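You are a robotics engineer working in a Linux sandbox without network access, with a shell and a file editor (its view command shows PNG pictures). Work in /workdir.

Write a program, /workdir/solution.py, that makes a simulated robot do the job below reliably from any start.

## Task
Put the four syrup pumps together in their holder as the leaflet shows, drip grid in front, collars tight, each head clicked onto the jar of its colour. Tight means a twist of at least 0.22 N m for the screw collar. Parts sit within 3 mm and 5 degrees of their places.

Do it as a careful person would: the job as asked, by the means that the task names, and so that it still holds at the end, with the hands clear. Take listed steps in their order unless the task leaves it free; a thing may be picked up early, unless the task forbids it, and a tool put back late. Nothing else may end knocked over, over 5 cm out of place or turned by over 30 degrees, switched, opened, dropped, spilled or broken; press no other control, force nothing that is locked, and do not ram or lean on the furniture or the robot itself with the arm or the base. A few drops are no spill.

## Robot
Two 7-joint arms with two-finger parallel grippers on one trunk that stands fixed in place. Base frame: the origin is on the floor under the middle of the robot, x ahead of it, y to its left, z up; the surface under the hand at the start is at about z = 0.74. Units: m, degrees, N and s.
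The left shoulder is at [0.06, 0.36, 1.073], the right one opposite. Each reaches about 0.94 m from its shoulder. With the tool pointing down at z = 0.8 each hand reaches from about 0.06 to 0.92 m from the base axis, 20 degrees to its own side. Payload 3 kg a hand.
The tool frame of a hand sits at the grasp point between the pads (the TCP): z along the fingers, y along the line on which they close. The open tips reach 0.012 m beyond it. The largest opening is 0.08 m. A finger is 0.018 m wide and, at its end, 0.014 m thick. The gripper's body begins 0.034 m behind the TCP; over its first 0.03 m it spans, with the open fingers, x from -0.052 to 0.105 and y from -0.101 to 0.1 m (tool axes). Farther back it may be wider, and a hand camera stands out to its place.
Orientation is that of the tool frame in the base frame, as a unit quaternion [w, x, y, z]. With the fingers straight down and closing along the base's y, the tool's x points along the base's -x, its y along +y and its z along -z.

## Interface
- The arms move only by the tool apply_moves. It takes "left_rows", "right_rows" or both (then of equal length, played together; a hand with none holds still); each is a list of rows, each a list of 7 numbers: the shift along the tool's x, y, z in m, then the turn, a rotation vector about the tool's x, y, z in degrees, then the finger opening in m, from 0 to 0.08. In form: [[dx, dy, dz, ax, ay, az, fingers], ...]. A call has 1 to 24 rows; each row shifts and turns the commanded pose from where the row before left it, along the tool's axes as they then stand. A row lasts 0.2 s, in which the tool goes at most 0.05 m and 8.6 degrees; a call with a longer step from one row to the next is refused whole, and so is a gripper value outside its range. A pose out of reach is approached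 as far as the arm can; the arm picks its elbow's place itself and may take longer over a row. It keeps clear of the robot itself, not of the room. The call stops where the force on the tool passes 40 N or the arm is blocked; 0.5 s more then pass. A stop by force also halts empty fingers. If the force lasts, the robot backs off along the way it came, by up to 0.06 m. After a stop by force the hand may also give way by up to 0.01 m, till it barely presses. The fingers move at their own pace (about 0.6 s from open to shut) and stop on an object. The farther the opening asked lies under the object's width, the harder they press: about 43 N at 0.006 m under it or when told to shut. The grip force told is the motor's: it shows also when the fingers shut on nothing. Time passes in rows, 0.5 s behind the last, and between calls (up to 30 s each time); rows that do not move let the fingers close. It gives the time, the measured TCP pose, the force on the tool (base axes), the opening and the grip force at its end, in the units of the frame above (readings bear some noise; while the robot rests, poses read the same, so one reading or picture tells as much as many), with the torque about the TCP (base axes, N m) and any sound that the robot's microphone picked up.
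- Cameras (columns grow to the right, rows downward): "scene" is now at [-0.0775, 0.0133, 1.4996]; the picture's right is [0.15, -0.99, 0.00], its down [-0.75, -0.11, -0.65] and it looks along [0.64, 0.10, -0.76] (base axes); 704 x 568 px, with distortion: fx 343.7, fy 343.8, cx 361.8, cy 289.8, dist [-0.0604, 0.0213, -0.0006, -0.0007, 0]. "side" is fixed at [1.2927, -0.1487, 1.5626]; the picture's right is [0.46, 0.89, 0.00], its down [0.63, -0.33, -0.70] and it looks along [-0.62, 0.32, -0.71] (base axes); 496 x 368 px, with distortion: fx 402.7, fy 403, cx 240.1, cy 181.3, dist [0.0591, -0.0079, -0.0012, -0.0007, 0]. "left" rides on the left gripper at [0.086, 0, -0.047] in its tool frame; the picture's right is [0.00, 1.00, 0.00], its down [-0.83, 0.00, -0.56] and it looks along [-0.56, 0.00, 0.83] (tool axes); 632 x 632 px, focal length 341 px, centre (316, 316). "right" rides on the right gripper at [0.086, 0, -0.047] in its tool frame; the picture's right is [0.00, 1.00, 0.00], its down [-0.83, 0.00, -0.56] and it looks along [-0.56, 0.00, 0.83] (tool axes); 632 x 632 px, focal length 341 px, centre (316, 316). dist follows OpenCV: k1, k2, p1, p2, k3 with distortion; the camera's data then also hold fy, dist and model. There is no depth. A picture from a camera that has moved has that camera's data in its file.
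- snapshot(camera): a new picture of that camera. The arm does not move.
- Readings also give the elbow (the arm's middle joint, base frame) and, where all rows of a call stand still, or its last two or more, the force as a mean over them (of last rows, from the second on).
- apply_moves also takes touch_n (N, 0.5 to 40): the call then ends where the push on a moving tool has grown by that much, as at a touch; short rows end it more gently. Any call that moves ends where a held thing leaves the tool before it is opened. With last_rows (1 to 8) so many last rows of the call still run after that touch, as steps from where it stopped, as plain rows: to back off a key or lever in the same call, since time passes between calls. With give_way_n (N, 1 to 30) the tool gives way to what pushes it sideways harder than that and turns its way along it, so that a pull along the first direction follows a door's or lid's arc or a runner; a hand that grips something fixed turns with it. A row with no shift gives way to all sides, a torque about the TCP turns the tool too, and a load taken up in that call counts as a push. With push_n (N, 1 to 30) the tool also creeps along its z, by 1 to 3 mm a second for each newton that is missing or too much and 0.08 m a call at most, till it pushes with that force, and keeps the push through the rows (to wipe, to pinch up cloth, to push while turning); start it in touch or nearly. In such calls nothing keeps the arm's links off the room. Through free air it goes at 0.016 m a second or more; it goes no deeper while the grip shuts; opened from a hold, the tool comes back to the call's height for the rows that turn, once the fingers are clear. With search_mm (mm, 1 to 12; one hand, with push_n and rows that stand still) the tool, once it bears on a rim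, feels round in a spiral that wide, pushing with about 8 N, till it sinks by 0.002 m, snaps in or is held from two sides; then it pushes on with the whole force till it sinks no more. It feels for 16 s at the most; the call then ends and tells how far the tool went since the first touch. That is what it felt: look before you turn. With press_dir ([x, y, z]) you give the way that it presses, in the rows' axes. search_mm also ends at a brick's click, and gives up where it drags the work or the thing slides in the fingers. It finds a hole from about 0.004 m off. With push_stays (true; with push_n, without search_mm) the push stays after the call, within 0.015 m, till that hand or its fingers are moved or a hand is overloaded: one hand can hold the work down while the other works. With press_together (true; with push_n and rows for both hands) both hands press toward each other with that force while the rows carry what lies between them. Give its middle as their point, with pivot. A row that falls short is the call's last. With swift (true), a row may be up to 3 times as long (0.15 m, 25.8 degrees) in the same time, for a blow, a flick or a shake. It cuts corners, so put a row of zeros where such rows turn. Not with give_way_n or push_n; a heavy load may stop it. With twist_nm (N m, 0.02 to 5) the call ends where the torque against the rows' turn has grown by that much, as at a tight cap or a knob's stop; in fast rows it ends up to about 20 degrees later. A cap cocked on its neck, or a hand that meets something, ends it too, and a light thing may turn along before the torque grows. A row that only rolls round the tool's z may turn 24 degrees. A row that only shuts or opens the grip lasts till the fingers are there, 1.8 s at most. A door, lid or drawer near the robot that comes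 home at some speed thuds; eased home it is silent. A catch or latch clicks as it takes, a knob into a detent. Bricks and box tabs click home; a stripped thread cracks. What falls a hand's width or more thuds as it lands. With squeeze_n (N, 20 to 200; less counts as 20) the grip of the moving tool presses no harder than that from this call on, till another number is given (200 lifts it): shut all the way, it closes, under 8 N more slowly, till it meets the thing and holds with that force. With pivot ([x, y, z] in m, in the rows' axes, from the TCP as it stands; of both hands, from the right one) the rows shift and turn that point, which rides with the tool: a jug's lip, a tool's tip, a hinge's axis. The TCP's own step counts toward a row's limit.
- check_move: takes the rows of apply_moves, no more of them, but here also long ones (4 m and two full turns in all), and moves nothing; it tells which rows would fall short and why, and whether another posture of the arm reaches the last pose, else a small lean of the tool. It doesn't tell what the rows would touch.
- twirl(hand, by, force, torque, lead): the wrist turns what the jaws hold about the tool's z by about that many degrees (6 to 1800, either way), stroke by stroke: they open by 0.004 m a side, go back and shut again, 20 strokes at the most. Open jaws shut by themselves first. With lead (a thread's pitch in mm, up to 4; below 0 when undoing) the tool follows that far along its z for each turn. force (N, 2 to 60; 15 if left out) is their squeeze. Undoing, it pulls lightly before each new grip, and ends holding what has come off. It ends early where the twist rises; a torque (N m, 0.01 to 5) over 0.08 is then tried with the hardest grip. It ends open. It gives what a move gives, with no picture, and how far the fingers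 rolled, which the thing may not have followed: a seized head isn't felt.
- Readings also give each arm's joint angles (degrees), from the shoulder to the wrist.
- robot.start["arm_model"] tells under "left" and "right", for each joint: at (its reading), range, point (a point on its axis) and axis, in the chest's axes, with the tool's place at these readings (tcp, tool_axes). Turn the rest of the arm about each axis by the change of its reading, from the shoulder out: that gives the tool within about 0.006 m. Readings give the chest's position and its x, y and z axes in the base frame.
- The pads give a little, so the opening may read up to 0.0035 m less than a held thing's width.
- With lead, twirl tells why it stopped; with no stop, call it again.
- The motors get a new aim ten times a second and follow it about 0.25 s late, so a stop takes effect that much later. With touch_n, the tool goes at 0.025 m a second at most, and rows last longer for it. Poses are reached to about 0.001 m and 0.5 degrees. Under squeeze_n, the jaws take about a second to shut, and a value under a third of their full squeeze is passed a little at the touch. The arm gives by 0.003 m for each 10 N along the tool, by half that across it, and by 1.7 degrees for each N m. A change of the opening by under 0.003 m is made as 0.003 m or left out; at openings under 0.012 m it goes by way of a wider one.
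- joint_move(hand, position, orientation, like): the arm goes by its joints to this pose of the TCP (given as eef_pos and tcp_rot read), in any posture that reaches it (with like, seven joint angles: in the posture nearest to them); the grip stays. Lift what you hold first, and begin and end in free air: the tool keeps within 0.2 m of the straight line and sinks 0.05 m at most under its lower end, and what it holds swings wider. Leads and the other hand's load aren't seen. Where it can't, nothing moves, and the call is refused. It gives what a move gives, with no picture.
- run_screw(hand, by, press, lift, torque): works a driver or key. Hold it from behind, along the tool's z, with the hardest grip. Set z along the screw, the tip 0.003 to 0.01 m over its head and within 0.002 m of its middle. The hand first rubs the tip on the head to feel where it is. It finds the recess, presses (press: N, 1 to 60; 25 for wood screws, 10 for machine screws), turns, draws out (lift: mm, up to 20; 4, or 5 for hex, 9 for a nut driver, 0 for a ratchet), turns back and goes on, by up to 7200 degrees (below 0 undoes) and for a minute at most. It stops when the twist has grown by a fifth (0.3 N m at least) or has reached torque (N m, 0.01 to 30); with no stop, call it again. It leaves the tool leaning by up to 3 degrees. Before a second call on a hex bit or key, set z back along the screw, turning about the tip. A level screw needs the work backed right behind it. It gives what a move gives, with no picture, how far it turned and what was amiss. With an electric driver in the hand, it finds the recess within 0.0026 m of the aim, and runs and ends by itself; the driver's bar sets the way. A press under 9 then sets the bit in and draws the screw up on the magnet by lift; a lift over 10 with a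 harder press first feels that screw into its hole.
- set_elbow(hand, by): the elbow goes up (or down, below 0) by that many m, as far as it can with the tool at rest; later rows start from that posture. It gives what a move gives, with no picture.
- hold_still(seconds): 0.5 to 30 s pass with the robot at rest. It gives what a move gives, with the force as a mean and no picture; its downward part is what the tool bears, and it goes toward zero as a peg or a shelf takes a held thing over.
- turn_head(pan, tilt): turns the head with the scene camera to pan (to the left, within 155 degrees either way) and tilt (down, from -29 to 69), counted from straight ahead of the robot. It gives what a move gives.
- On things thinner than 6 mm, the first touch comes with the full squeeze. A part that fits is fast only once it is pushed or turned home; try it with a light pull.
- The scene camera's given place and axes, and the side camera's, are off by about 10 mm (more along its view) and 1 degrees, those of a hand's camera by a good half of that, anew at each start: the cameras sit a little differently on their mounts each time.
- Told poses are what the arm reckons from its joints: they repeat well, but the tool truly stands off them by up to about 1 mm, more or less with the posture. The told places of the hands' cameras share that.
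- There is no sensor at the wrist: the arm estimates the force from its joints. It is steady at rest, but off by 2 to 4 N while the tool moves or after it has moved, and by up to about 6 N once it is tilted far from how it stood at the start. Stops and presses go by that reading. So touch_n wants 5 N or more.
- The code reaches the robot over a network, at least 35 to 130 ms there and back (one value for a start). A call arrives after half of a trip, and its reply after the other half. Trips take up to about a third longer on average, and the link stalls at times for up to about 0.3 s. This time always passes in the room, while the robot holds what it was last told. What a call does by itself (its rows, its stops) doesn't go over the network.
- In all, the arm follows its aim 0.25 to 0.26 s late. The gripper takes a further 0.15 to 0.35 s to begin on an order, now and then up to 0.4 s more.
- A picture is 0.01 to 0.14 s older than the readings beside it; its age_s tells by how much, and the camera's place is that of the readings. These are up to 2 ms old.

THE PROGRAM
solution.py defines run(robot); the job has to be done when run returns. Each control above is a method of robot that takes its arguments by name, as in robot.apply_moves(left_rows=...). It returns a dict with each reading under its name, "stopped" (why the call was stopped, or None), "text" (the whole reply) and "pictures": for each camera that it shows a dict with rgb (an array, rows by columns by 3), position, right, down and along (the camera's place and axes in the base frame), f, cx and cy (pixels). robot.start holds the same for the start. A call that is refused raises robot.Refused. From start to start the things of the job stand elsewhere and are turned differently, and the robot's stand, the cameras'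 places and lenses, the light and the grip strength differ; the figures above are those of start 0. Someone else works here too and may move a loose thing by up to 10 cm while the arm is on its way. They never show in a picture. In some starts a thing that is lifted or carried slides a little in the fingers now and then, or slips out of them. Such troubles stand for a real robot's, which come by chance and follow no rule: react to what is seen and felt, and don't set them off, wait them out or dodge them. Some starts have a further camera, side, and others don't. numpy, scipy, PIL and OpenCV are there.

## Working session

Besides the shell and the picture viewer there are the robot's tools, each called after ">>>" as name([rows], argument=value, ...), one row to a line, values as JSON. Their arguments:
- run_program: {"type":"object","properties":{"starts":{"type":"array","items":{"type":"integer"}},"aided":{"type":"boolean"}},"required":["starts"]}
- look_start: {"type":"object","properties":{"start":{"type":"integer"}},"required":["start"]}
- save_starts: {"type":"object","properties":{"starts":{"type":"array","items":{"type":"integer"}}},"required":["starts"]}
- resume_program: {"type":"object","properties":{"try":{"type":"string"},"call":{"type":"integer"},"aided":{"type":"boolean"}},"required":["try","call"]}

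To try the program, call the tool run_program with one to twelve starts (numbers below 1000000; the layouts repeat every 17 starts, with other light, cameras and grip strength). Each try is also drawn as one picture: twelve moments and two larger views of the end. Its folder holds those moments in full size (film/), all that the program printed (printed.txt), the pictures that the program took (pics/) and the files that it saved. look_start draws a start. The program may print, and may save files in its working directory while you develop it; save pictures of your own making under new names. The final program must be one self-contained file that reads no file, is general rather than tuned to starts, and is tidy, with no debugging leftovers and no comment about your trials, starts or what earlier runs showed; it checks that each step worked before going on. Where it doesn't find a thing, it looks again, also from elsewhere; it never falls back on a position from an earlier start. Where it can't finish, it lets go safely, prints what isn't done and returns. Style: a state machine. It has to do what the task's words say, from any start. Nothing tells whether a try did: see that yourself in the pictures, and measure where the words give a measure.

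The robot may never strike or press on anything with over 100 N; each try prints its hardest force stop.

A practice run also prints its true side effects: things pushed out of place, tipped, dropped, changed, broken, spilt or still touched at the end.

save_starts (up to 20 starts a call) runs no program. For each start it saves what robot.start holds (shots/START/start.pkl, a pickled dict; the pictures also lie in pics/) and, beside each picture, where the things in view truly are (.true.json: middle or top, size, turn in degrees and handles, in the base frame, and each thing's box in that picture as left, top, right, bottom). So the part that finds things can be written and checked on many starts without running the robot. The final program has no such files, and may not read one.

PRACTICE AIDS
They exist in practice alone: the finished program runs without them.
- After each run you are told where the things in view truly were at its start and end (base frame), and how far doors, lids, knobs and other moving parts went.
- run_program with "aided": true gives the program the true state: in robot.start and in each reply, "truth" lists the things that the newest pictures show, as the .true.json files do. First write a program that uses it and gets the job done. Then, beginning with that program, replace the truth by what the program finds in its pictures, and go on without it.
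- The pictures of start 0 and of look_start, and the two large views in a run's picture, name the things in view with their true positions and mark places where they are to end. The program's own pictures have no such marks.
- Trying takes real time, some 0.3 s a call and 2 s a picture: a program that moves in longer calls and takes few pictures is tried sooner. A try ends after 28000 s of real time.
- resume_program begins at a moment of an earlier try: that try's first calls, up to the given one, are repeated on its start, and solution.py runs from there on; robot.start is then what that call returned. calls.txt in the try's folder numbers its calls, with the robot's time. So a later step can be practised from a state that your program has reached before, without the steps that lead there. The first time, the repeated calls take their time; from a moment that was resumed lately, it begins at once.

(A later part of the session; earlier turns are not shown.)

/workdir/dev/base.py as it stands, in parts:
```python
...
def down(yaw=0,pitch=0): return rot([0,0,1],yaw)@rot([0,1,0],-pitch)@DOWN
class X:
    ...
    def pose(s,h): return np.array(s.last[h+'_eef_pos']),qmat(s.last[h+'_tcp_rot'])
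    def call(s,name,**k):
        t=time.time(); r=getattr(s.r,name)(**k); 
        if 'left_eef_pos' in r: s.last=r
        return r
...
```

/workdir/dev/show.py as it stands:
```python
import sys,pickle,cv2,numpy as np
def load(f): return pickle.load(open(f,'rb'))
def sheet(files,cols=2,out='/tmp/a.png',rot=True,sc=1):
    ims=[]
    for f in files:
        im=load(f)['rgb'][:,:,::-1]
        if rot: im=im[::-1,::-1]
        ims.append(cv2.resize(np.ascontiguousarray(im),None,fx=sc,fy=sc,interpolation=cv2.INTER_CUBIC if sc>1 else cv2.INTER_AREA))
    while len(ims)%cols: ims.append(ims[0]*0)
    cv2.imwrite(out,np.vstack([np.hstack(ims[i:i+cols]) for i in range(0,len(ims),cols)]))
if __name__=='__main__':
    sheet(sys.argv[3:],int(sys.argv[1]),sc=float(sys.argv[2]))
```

View /tmp/a.png

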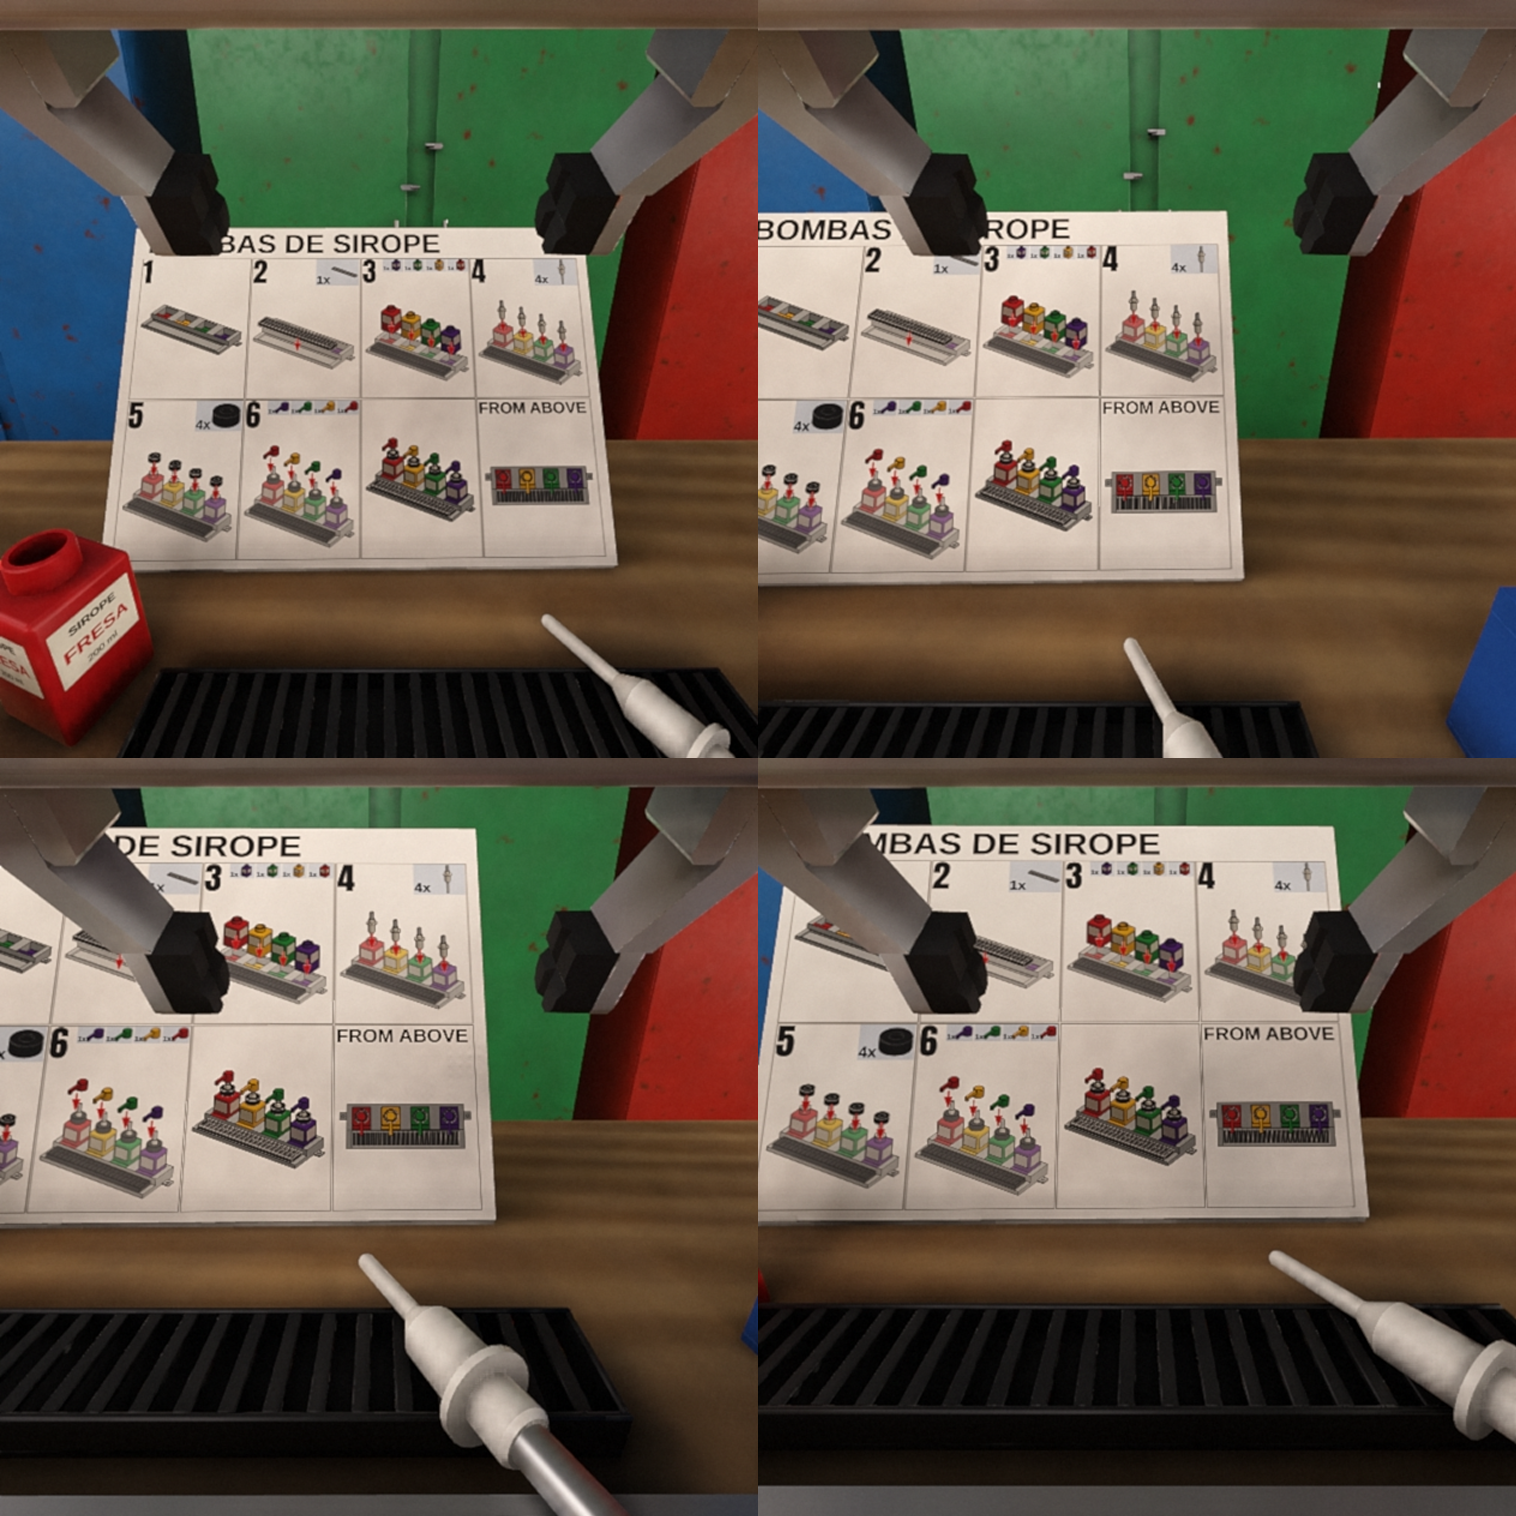

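```bash
cd /workdir; python3 dev/show.py 3 0.85 runs/003_start0/v[0-5].pkl runs/003_start0/w[0-2].pkl
```

```text
(no output)
```

View /tmp/a.png

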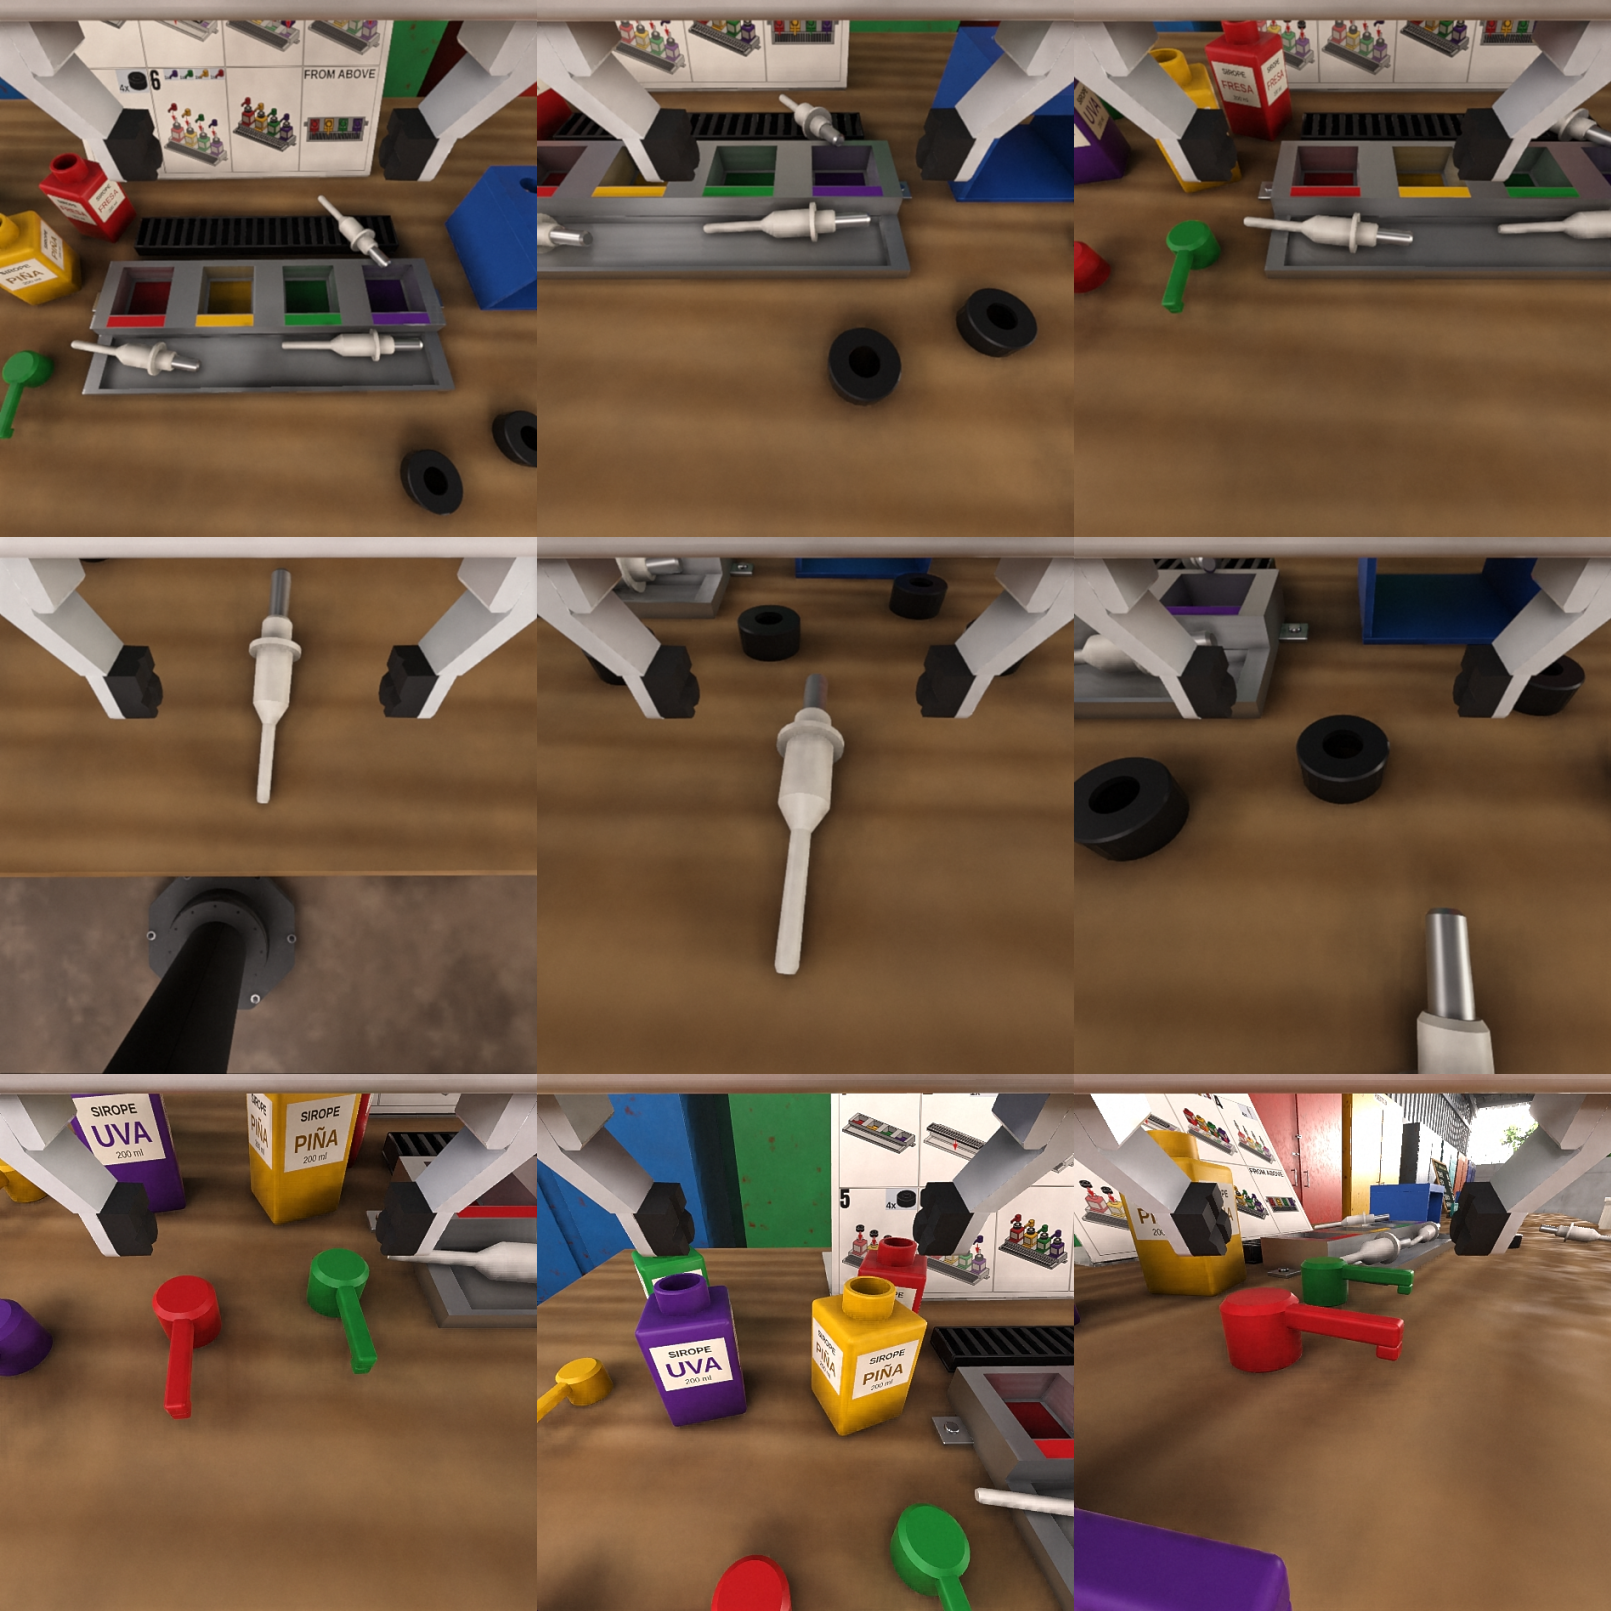

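View /workdir/runs/003_start0/film.png

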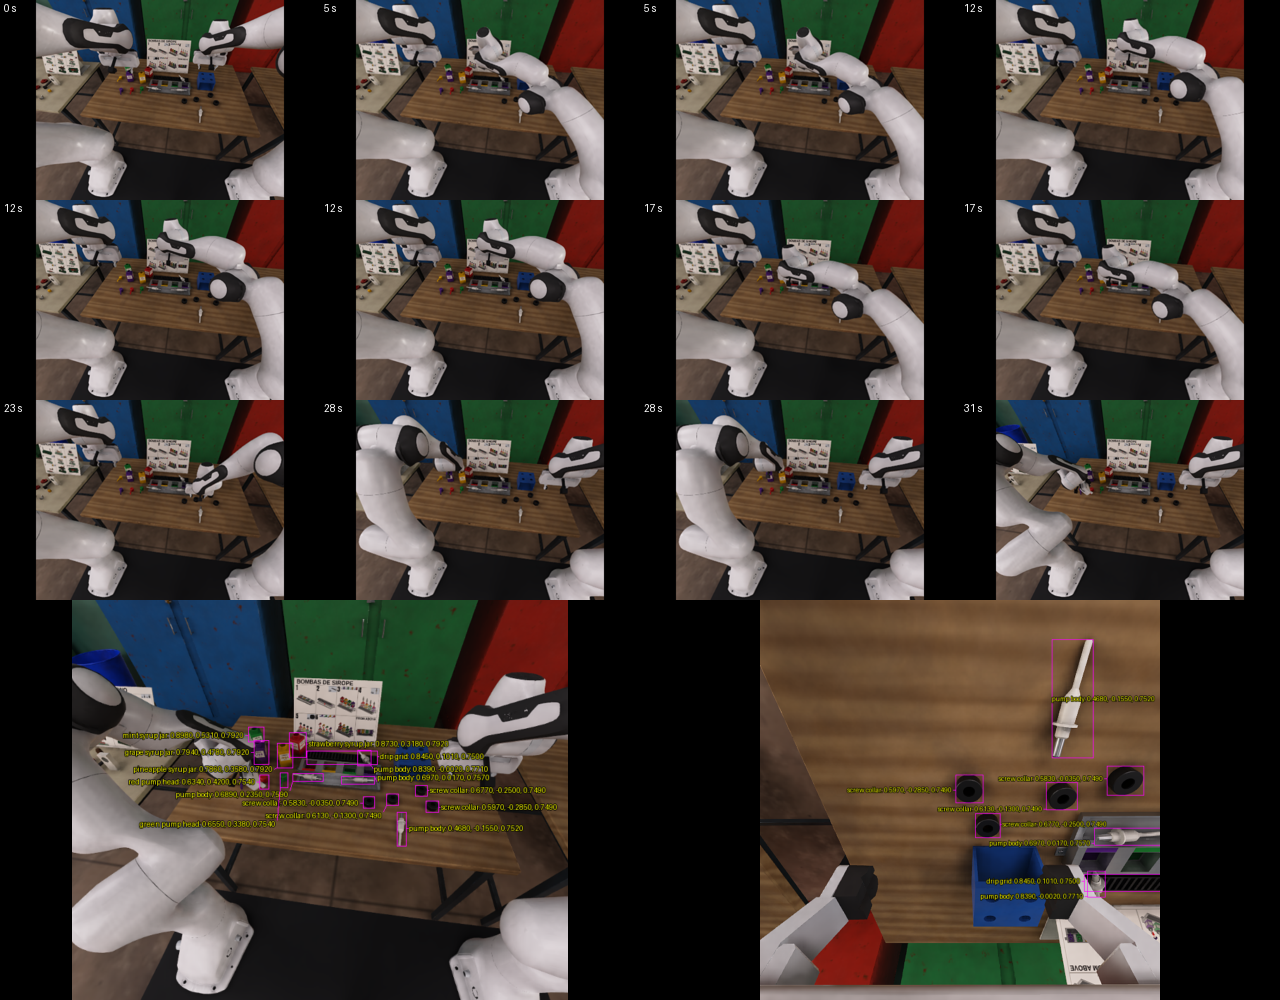

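```bash
cd /workdir; pip list 2>/dev/null | head -40; which gcc g++ cc; python3 -c "
import pickle,numpy as np,json
from scipy.spatial.transform import Rotation as Rot
for s in range(17):
    d=pickle.load(open(f'/workdir/shots/{s}/start.pkl','rb'))
    o=[]
    for h in ('left','right'):
        p=d['pictures'][h]; q=d[h+'_tcp_rot']; R=Rot.from_quat(q[1:]+q[:1]).as_matrix()
        o.append((p['f'],p['cx'],p['cy'],p['rgb'].shape[:2],'dist' in p,np.round(R.T@(p['position']-d[h+'_eef_pos']),4).tolist(),np.round(R.T@p['along'],3).tolist()))
    print(s,*o, d['pictures']['scene']['rgb'].shape[:2],d['pictures']['scene']['f'])
    if s in(1,10): print(d['arm_model']['left'])
"
```

```text
0 (340.6, 316.0, 316.0, (632, 632), False, [0.0859, 0.0006, -0.0468], [-0.564, -0.002, 0.825]) (340.6, 316.0, 316.0, (632, 632), False, [0.0853, -0.0001, -0.0461], [-0.564, -0.001, 0.826]) (568, 704) 343.7
1 (340.6, 316.0, 316.0, (632, 632), False, [0.0857, 0.0004, -0.0468], [-0.563, -0.001, 0.826]) (340.6, 316.0, 316.0, (632, 632), False, [0.0854, 0.0003, -0.046], [-0.563, -0.002, 0.826]) (568, 704) 384.2
{'at': [6.29, -1.79, 2.36, 126.71, 0.12, 55.13, 8.57], 'range': [[-164.0, 164.0], [-99.0, 99.0], [-164.0, 164.0], [6.0, 174.0], [-164.0, 164.0], [-33.0, 179.0], [-209.0, 119.0]], 'point': [[0.06, 0.36, 0.0], [0.06, 0.36, 0.0], [0.0502, 0.3611, 0.3158], [0.1317, 0.3487, 0.3184], [0.4897, 0.2944, 0.1662], [0.4897, 0.2944, 0.1662], [0.5766, 0.2812, 0.0591]], 'axis': [[0.0, 0.0, -1.0], [0.1096, 0.994, 0.0], [0.031, -0.0034, -0.9995], [0.1504, 0.9886, 0.0013], [-0.8106, 0.1226, 0.5726], [0.1492, 0.9888, -0.0005], [0.0012, 0.0003, 1.0]], 'slides': [False, False, False, False, False, False, False], 'tcp': [0.5765, 0.2812, -0.0409], 'tool_axes': [[-1.0, 0.0002, 0.0012], [0.0002, 1.0, -0.0003], [-0.0012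, -0.0003, -1.0]]}
2 (340.6, 316.0, 316.0, (632, 632), False, [0.0858, 0.0006, -0.0469], [-0.563, -0.001, 0.826]) (340.6, 316.0, 316.0, (632, 632), False, [0.0854, -0.0001, -0.046], [-0.563, -0.001, 0.826]) (568, 704) 324.0
3 (340.6, 316.0, 316.0, (632, 632), False, [0.086, 0.0006, -0.0471], [-0.563, -0.0, 0.827]) (340.6, 316.0, 316.0, (632, 632), False, [0.0854, 0.0002, -0.0462], [-0.562, -0.001, 0.827]) (568, 704) 340.1
4 (340.6, 316.0, 316.0, (632, 632), False, [0.0859, 0.0005, -0.0469], [-0.563, -0.001, 0.827]) (340.6, 316.0, 316.0, (632, 632), False, [0.0854, -0.0001, -0.0464], [-0.562, -0.002, 0.827]) (568, 704) 294.0
5 (340.6, 316.0, 316.0, (632, 632), False, [0.0857, 0.0001, -0.0471], [-0.562, 0.0, 0.827]) (340.6, 316.0, 316.0, (632, 632), False, [0.0853, -0.0003, -0.0462], [-0.562, 0.0, 0.827]) (568, 704) 376.4
6 (340.6, 316.0, 316.0, (632, 632), False, [0.0857, 0.0004, -0.0469], [-0.562, 0.0, 0.827]) (340.6, 316.0, 316.0, (632, 632), False, [0.0852, -0.0001, -0.0461], [-0.563, 0.0, 0.827]) (568, 704) 336.1
7 (340.6, 316.0, 316.0, (632, 632), False, [0.0856, 0.0005, -0.047], [-0.561, -0.001, 0.828]) (340.6, 316.0, 316.0, (632, 632), False, [0.0853, -0.0005, -0.0461], [-0.561, 0.0, 0.828]) (568, 704) 316.9
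8 (340.6, 316.0, 316.0, (632, 632), False, [0.086, 0.0003, -0.0467], [-0.561, -0.001, 0.828]) (340.6, 316.0, 316.0, (632, 632), False, [0.0853, 0.0, -0.0463], [-0.562, -0.001, 0.828]) (568, 704) 358.6
9 (340.6, 316.0, 316.0, (632, 632), False, [0.0857, 0.0004, -0.047], [-0.561, -0.002, 0.828]) (340.6, 316.0, 316.0, (632, 632), False, [0.0853, -0.0003, -0.0462], [-0.562, -0.002, 0.827]) (568, 704) 301.9
10 (340.6, 316.0, 316.0, (632, 632), False, [0.0854, 0.0003, -0.0473], [-0.563, -0.001, 0.827]) (340.6, 316.0, 316.0, (632, 632), False, [0.0854, -0.0001, -0.0465], [-0.563, 0.0, 0.826]) (568, 704) 336.8
{'at': [-52.18, -16.01, 1.07, 148.22, 0.57, 47.84, -51.33], 'range': [[-164.0, 164.0], [-99.0, 99.0], [-164.0, 164.0], [6.0, 174.0], [-164.0, 164.0], [-33.0, 179.0], [-209.0, 119.0]], 'point': [[0.06, 0.36, 0.0], [0.06, 0.36, 0.0], [0.0066, 0.2912, 0.3037], [0.0564, 0.3529, 0.3265], [0.2688, 0.6182, 0.1296], [0.2688, 0.6182, 0.1296], [0.3236, 0.6868, 0.0225]], 'axis': [[0.0, 0.0, -1.0], [-0.79, 0.6131, 0.0], [0.1691, 0.2178, -0.9612], [-0.7788, 0.6272, 0.0051], [-0.4618, -0.579, 0.6719], [-0.783, 0.622, -0.0022], [-0.0011, 0.0022, 1.0]], 'slides': [False, False, False, False, False, False, False], 'tcp': [0.3237, 0.6866, -0.0775], 'tool_axes': [[-1.0, -0.0036, -0.0011], [-0.0036, 1.0, -0.0022], [0.0011, -0.0022, -1.0]]}
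11 (340.6, 316.0, 316.0, (632, 632), False, [0.0858, 0.0004, -0.0469], [-0.564, -0.001, 0.826]) (340.6, 316.0, 316.0, (632, 632), False, [0.0852, -0.0001, -0.0462], [-0.563, -0.002, 0.826]) (568, 704) 377.6
12 (340.6, 316.0, 316.0, (632, 632), False, [0.0858, 0.0006, -0.047], [-0.562, -0.001, 0.827]) (340.6, 316.0, 316.0, (632, 632), False, [0.0853, -0.0002, -0.0463], [-0.562, -0.002, 0.827]) (568, 704) 350.1
13 (340.6, 316.0, 316.0, (632, 632), False, [0.0859, 0.0003, -0.0471], [-0.562, 0.002, 0.827]) (340.6, 316.0, 316.0, (632, 632), False, [0.0864, 0.0002, -0.0457], [-0.562, 0.001, 0.827]) (568, 704) 294.3
14 (340.6, 316.0, 316.0, (632, 632), False, [0.0859, 0.0006, -0.0472], [-0.563, 0.0, 0.826]) (340.6, 316.0, 316.0, (632, 632), False, [0.0854, -0.0, -0.0463], [-0.562, -0.001, 0.827]) (568, 704) 390.8
15 (340.6, 316.0, 316.0, (632, 632), False, [0.0857, 0.0004, -0.0472], [-0.561, -0.001, 0.828]) (340.6, 316.0, 316.0, (632, 632), False, [0.0854, 0.0, -0.0463], [-0.562, -0.0, 0.827]) (568, 704) 343.9
16 (340.6, 316.0, 316.0, (632, 632), False, [0.0857, 0.0004, -0.047], [-0.562, -0.0, 0.827]) (340.6, 316.0, 316.0, (632, 632), False, [0.0851, -0.0001, -0.0461], [-0.563, -0.0, 0.827]) (568, 704) 324.4which: no gcc in (/usr/local/sbin:/usr/local/bin:/usr/sbin:/usr/bin:/sbin:/bin)
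which: no g++ in (/usr/local/sbin:/usr/local/bin:/usr/sbin:/usr/bin:/sbin:/bin)
which: no cc in (/usr/local/sbin:/usr/local/bin:/usr/sbin:/usr/bin:/sbin:/bin)
```

```bash
cd /workdir; df -h . | tail -1; cat > dev/e2.py <<'EOF'
def both(x,targets):
    rows={h:x.rows(h,p,R,0.08) for h,(p,R) in targets.items()}
    n=max(map(len,rows.values()))
    for h in rows: rows[h]+= [[0,0,0,0,0,0,0.08]]*(n-len(rows[h]))
    for i in range(0,n,24):
        r=x.call('apply_moves',**{h+'_rows':rows[h][i:i+24] for h in rows})
        if r['stopped']: print('STOP',r['stopped'])
    for h,(p,R) in targets.items():
        p1,R1=x.pose(h); print(h,np.round(p,3),'err',np.round(p1-p,4),round(np.degrees(Rot.from_matrix(R1.T@R).magnitude()),1),r[h+'_joint angles'])
def run(robot):
    x=X(robot); log=[]
    def snap(h):
        r=robot.snapshot(camera=h); p=dict(r['pictures'][h]); p['rgb']=cv2.imencode('.png',p['rgb'])[1]
        p['hand']=h; p['state']={k:v for k,v in x.last.items() if k not in('pictures','truth','text')}; log.append(p)
    both(x,{h:(np.array([*x.pose(h)[0][:2],1.10]),down()) for h in('left','right')})
    S=[(0.46,0.48,1.08,0,-15),(0.46,0.17,1.08,0,-15),(0.68,0.15,1.08,0,-10),(0.68,0.48,1.08,0,-10),(0.74,0.40,1.08,80,0),(0.76,0.33,1.08,170,0),(0.72,0.17,1.06,120,-5),(0.58,0.17,1.06,60,0),(0.55,0.3,1.08,-30,0)]
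    for i,(a,b,c,yaw,pitch) in enumerate(S):
        both(x,{'left':([a,b,c],down(-yaw,pitch)),'right':([a,-b,c],down(yaw,pitch))})
        x.call('hold_still',seconds=0.5)
        snap('left');snap('right')
    pickle.dump(log,open('log.pkl','wb'))
EOF
cat dev/base.py dev/e2.py > solution.py
```

```text
/dev/vda        252G  1.5G   80G   2% /
```

>>> run_program(starts=[0], aided=true)

```text
start 0: the program ran to its end; ended at 36 s after 37 calls; force stops 0; side effects: none; picture: runs/004_start0/film.png
truly, at the start (base frame, m): drip grid middle [0.845, 0.101, 0.75], turned -90.0 degrees; strawberry syrup jar middle [0.873, 0.318, 0.792], turned -109.0 degrees; pump body middle [0.839, -0.002, 0.771], turned -76.0 degrees; pineapple syrup jar middle [0.786, 0.358, 0.792], turned -68.0 degrees; pump body middle [0.689, 0.235, 0.759], turned 174.0 degrees; mint syrup jar middle [0.898, 0.531, 0.792], turned -57.0 degrees; pump body middle [0.468, -0.155, 0.752], turned 83.0 degrees; grape syrup jar middle [0.794, 0.478, 0.792], turned -76.0 degrees; pump body middle [0.697, 0.017, 0.757], turned -3.0 degrees; screw collar middle [0.583, -0.035, 0.749], turned 47.0 degrees; red pump head middle [0.634, 0.42, 0.754], turned -85.0 degrees; screw collar middle [0.613, -0.13, 0.749], turned -1.0 degrees; yellow pump head middle [0.778, 0.586, 0.754], turned -100.0 degrees; screw collar middle [0.597, -0.285, 0.749], turned -79.0 degrees; green pump head middle [0.655, 0.338, 0.754], turned -86.0 degrees; screw collar middle [0.677, -0.25, 0.749], turned -80.0 degrees
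truly, at the end (base frame, m): drip grid middle [0.845, 0.101, 0.75], turned -90.0 degrees; strawberry syrup jar middle [0.873, 0.318, 0.792], turned -109.0 degrees; pump body middle [0.839, -0.002, 0.771], turned -76.0 degrees; pineapple syrup jar middle [0.786, 0.358, 0.792], turned -68.0 degrees; pump body middle [0.689, 0.235, 0.759], turned 174.0 degrees; mint syrup jar middle [0.898, 0.531, 0.792], turned -57.0 degrees; pump body middle [0.468, -0.155, 0.752], turned 83.0 degrees; grape syrup jar middle [0.794, 0.478, 0.792], turned -76.0 degrees; pump body middle [0.697, 0.017, 0.757], turned -3.0 degrees; screw collar middle [0.583, -0.035, 0.749], turned 47.0 degrees; red pump head middle [0.634, 0.42, 0.754], turned -85.0 degrees; screw collar middle [0.613, -0.13, 0.749], turned -1.0 degrees; yellow pump head middle [0.778, 0.586, 0.754], turned -100.0 degrees; screw collar middle [0.597, -0.285, 0.749], turned -79.0 degrees; green pump head middle [0.655, 0.338, 0.754], turned -86.0 degrees; screw collar middle [0.677, -0.25, 0.749], turned -80.0 degrees
left [0.459 0.337 1.1  ] err [ 0.0003 -0.0001 -0.0007] 0.1 [2.1, -27.3, 1.1, 142.0, 0.6, 65.3, 2.9]
right [ 0.666 -0.154  1.1  ] err [-0.0005  0.0003  0.0006] 0.0 [14.3, 15.0, 5.1, 94.3, -1.4, 70.6, 19.7]
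left [0.46 0.48 1.08] err [0.     0.0005 0.0004] 0.3 [-5.0, -14.2, -9.3, 130.4, -5.9, 78.3, -12.1]
right [ 0.46 -0.48  1.08] err [-0.0007 -0.0007 -0.001 ] 0.4 [-3.3, -14.3, -11.1, 130.6, -6.0, 78.1, -12.0]
left [0.46 0.17 1.08] err [ 0.0001 -0.0007 -0.0007] 0.2 [10.8, -10.2, 11.7, 126.5, 7.7, 77.6, 19.5]
right [ 0.46 -0.17  1.08] err [ 0.0005  0.0007 -0.0004] 0.2 [12.4, -10.1, 10.2, 126.4, 7.5, 77.7, 19.5]
left [0.68 0.15 1.08] err [-0.0004 -0.0003  0.0013] 0.3 [10.2, 25.5, 9.8, 80.4, -0.6, 83.8, 19.5]
right [ 0.68 -0.15  1.08] err [-0.0004 -0.0003  0.0012] 0.4 [11.6, 25.4, 8.1, 80.5, -0.6, 83.8, 19.5]
left [0.68 0.48 1.08] err [ 0.0025 -0.0007  0.0007] 0.3 [-9.5, 21.4, -0.9, 86.3, -1.7, 82.3, -10.2]
right [ 0.68 -0.48  1.08] err [ 0.0004 -0.0001 -0.0014] 0.2 [-8.5, 20.9, -2.4, 87.3, -1.0, 81.6, -10.5]
left [0.74 0.4  1.08] err [-0.0002  0.0009 -0.0003] 0.2 [-12.5, 24.0, 11.2, 84.6, -4.9, 71.8, -80.4]
right [ 0.74 -0.4   1.08] err [0.0001 0.0004 0.0002] 0.2 [-11.3, 24.1, 9.9, 84.3, -4.4, 72.1, -80.9]
left [0.76 0.33 1.08] err [-0.0001 -0.0003  0.0006] 0.5 [-16.2, 29.8, 24.9, 78.1, -12.6, 74.6, -161.3]
right [ 0.76 -0.33  1.08] err [-0.0001 -0.0005 -0.0003] 0.3 [-15.3, 29.6, 23.6, 78.1, -11.7, 74.6, -161.5]
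left [0.72 0.17 1.06] err [-0.0004  0.0004 -0.0004] 0.5 [1.0, 25.9, 20.1, 86.3, -14.5, 68.9, -95.1]
right [ 0.72 -0.17  1.06] err [-0.0005  0.0001  0.0003] 0.4 [2.1, 25.8, 19.0, 86.2, -14.3, 69.1, -95.6]
left [0.58 0.17 1.06] err [ 0.0005  0.0008 -0.0008] 0.3 [2.5, 1.8, 17.6, 118.2, -0.4, 60.1, -39.8]
right [ 0.58 -0.17  1.06] err [-0.0001  0.0008  0.0002] 0.3 [3.7, 1.8, 16.5, 118.1, -0.4, 60.3, -39.5]
left [0.55 0.3  1.08] err [-0.0007 -0.0001  0.0006] 0.4 [-6.0, -9.9, 12.6, 128.1, 2.2, 61.6, 35.5]
right [ 0.55 -0.3   1.08] err [-0.0006 -0.0006  0.    ] 0.4 [-5.0, -10.0, 11.4, 128.5, 2.1, 61.0, 35.2]
```

```bash
cd /workdir; cat > dev/data.py <<'EOF'
import pickle,cv2,numpy as np,glob,json
def views(path):
    L=pickle.load(open(path,'rb'))
    for p in L:
        if p['rgb'].ndim!=3: p['rgb']=cv2.imdecode(p['rgb'],1)
    return L
def sheet(ims,cols,sc=1,out='/tmp/a.png'):
    ims=[cv2.resize(np.ascontiguousarray(i),None,fx=sc,fy=sc,interpolation=cv2.INTER_CUBIC if sc>1 else cv2.INTER_AREA) for i in ims]
    H=max(i.shape[0] for i in ims);W=max(i.shape[1] for i in ims)
    ims=[np.pad(i if i.ndim==3 else np.dstack([i]*3),((0,H-i.shape[0]),(0,W-i.shape[1]),(0,0))) for i in ims]
    while len(ims)%cols: ims.append(ims[0]*0)
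    cv2.imwrite(out,np.vstack([np.hstack(ims[i:i+cols]) for i in range(0,len(ims),cols)])[:,:,::-1])
def truth(s):
    th={}
    for f in glob.glob(f'/workdir/shots/{s}/pics/*.true.json'):
        for t in json.load(open(f))['things']: th[(t['name'],tuple(t['centre']))]=t
    return [th[k] for k in sorted(th)]
EOF
cd dev; python3 -c "
from data import *
L=views('../runs/004_start0/log.pkl')
sheet([p['rgb'][::-1,::-1] for p in L[1::2]+L[4:14:2]+L[14:15]],5,0.5)
"; sed -i 's/; print(h,np.round(p,3).*$//' e2.py; cat base.py e2.py > ../solution.py; tail -22 e2.py | head -8
```

```text
def both(x,targets):
    rows={h:x.rows(h,p,R,0.08) for h,(p,R) in targets.items()}
    n=max(map(len,rows.values()))
    for h in rows: rows[h]+= [[0,0,0,0,0,0,0.08]]*(n-len(rows[h]))
    for i in range(0,n,24):
        r=x.call('apply_moves',**{h+'_rows':rows[h][i:i+24] for h in rows})
        if r['stopped']: print('STOP',r['stopped'])
    for h,(p,R) in targets.items():
```

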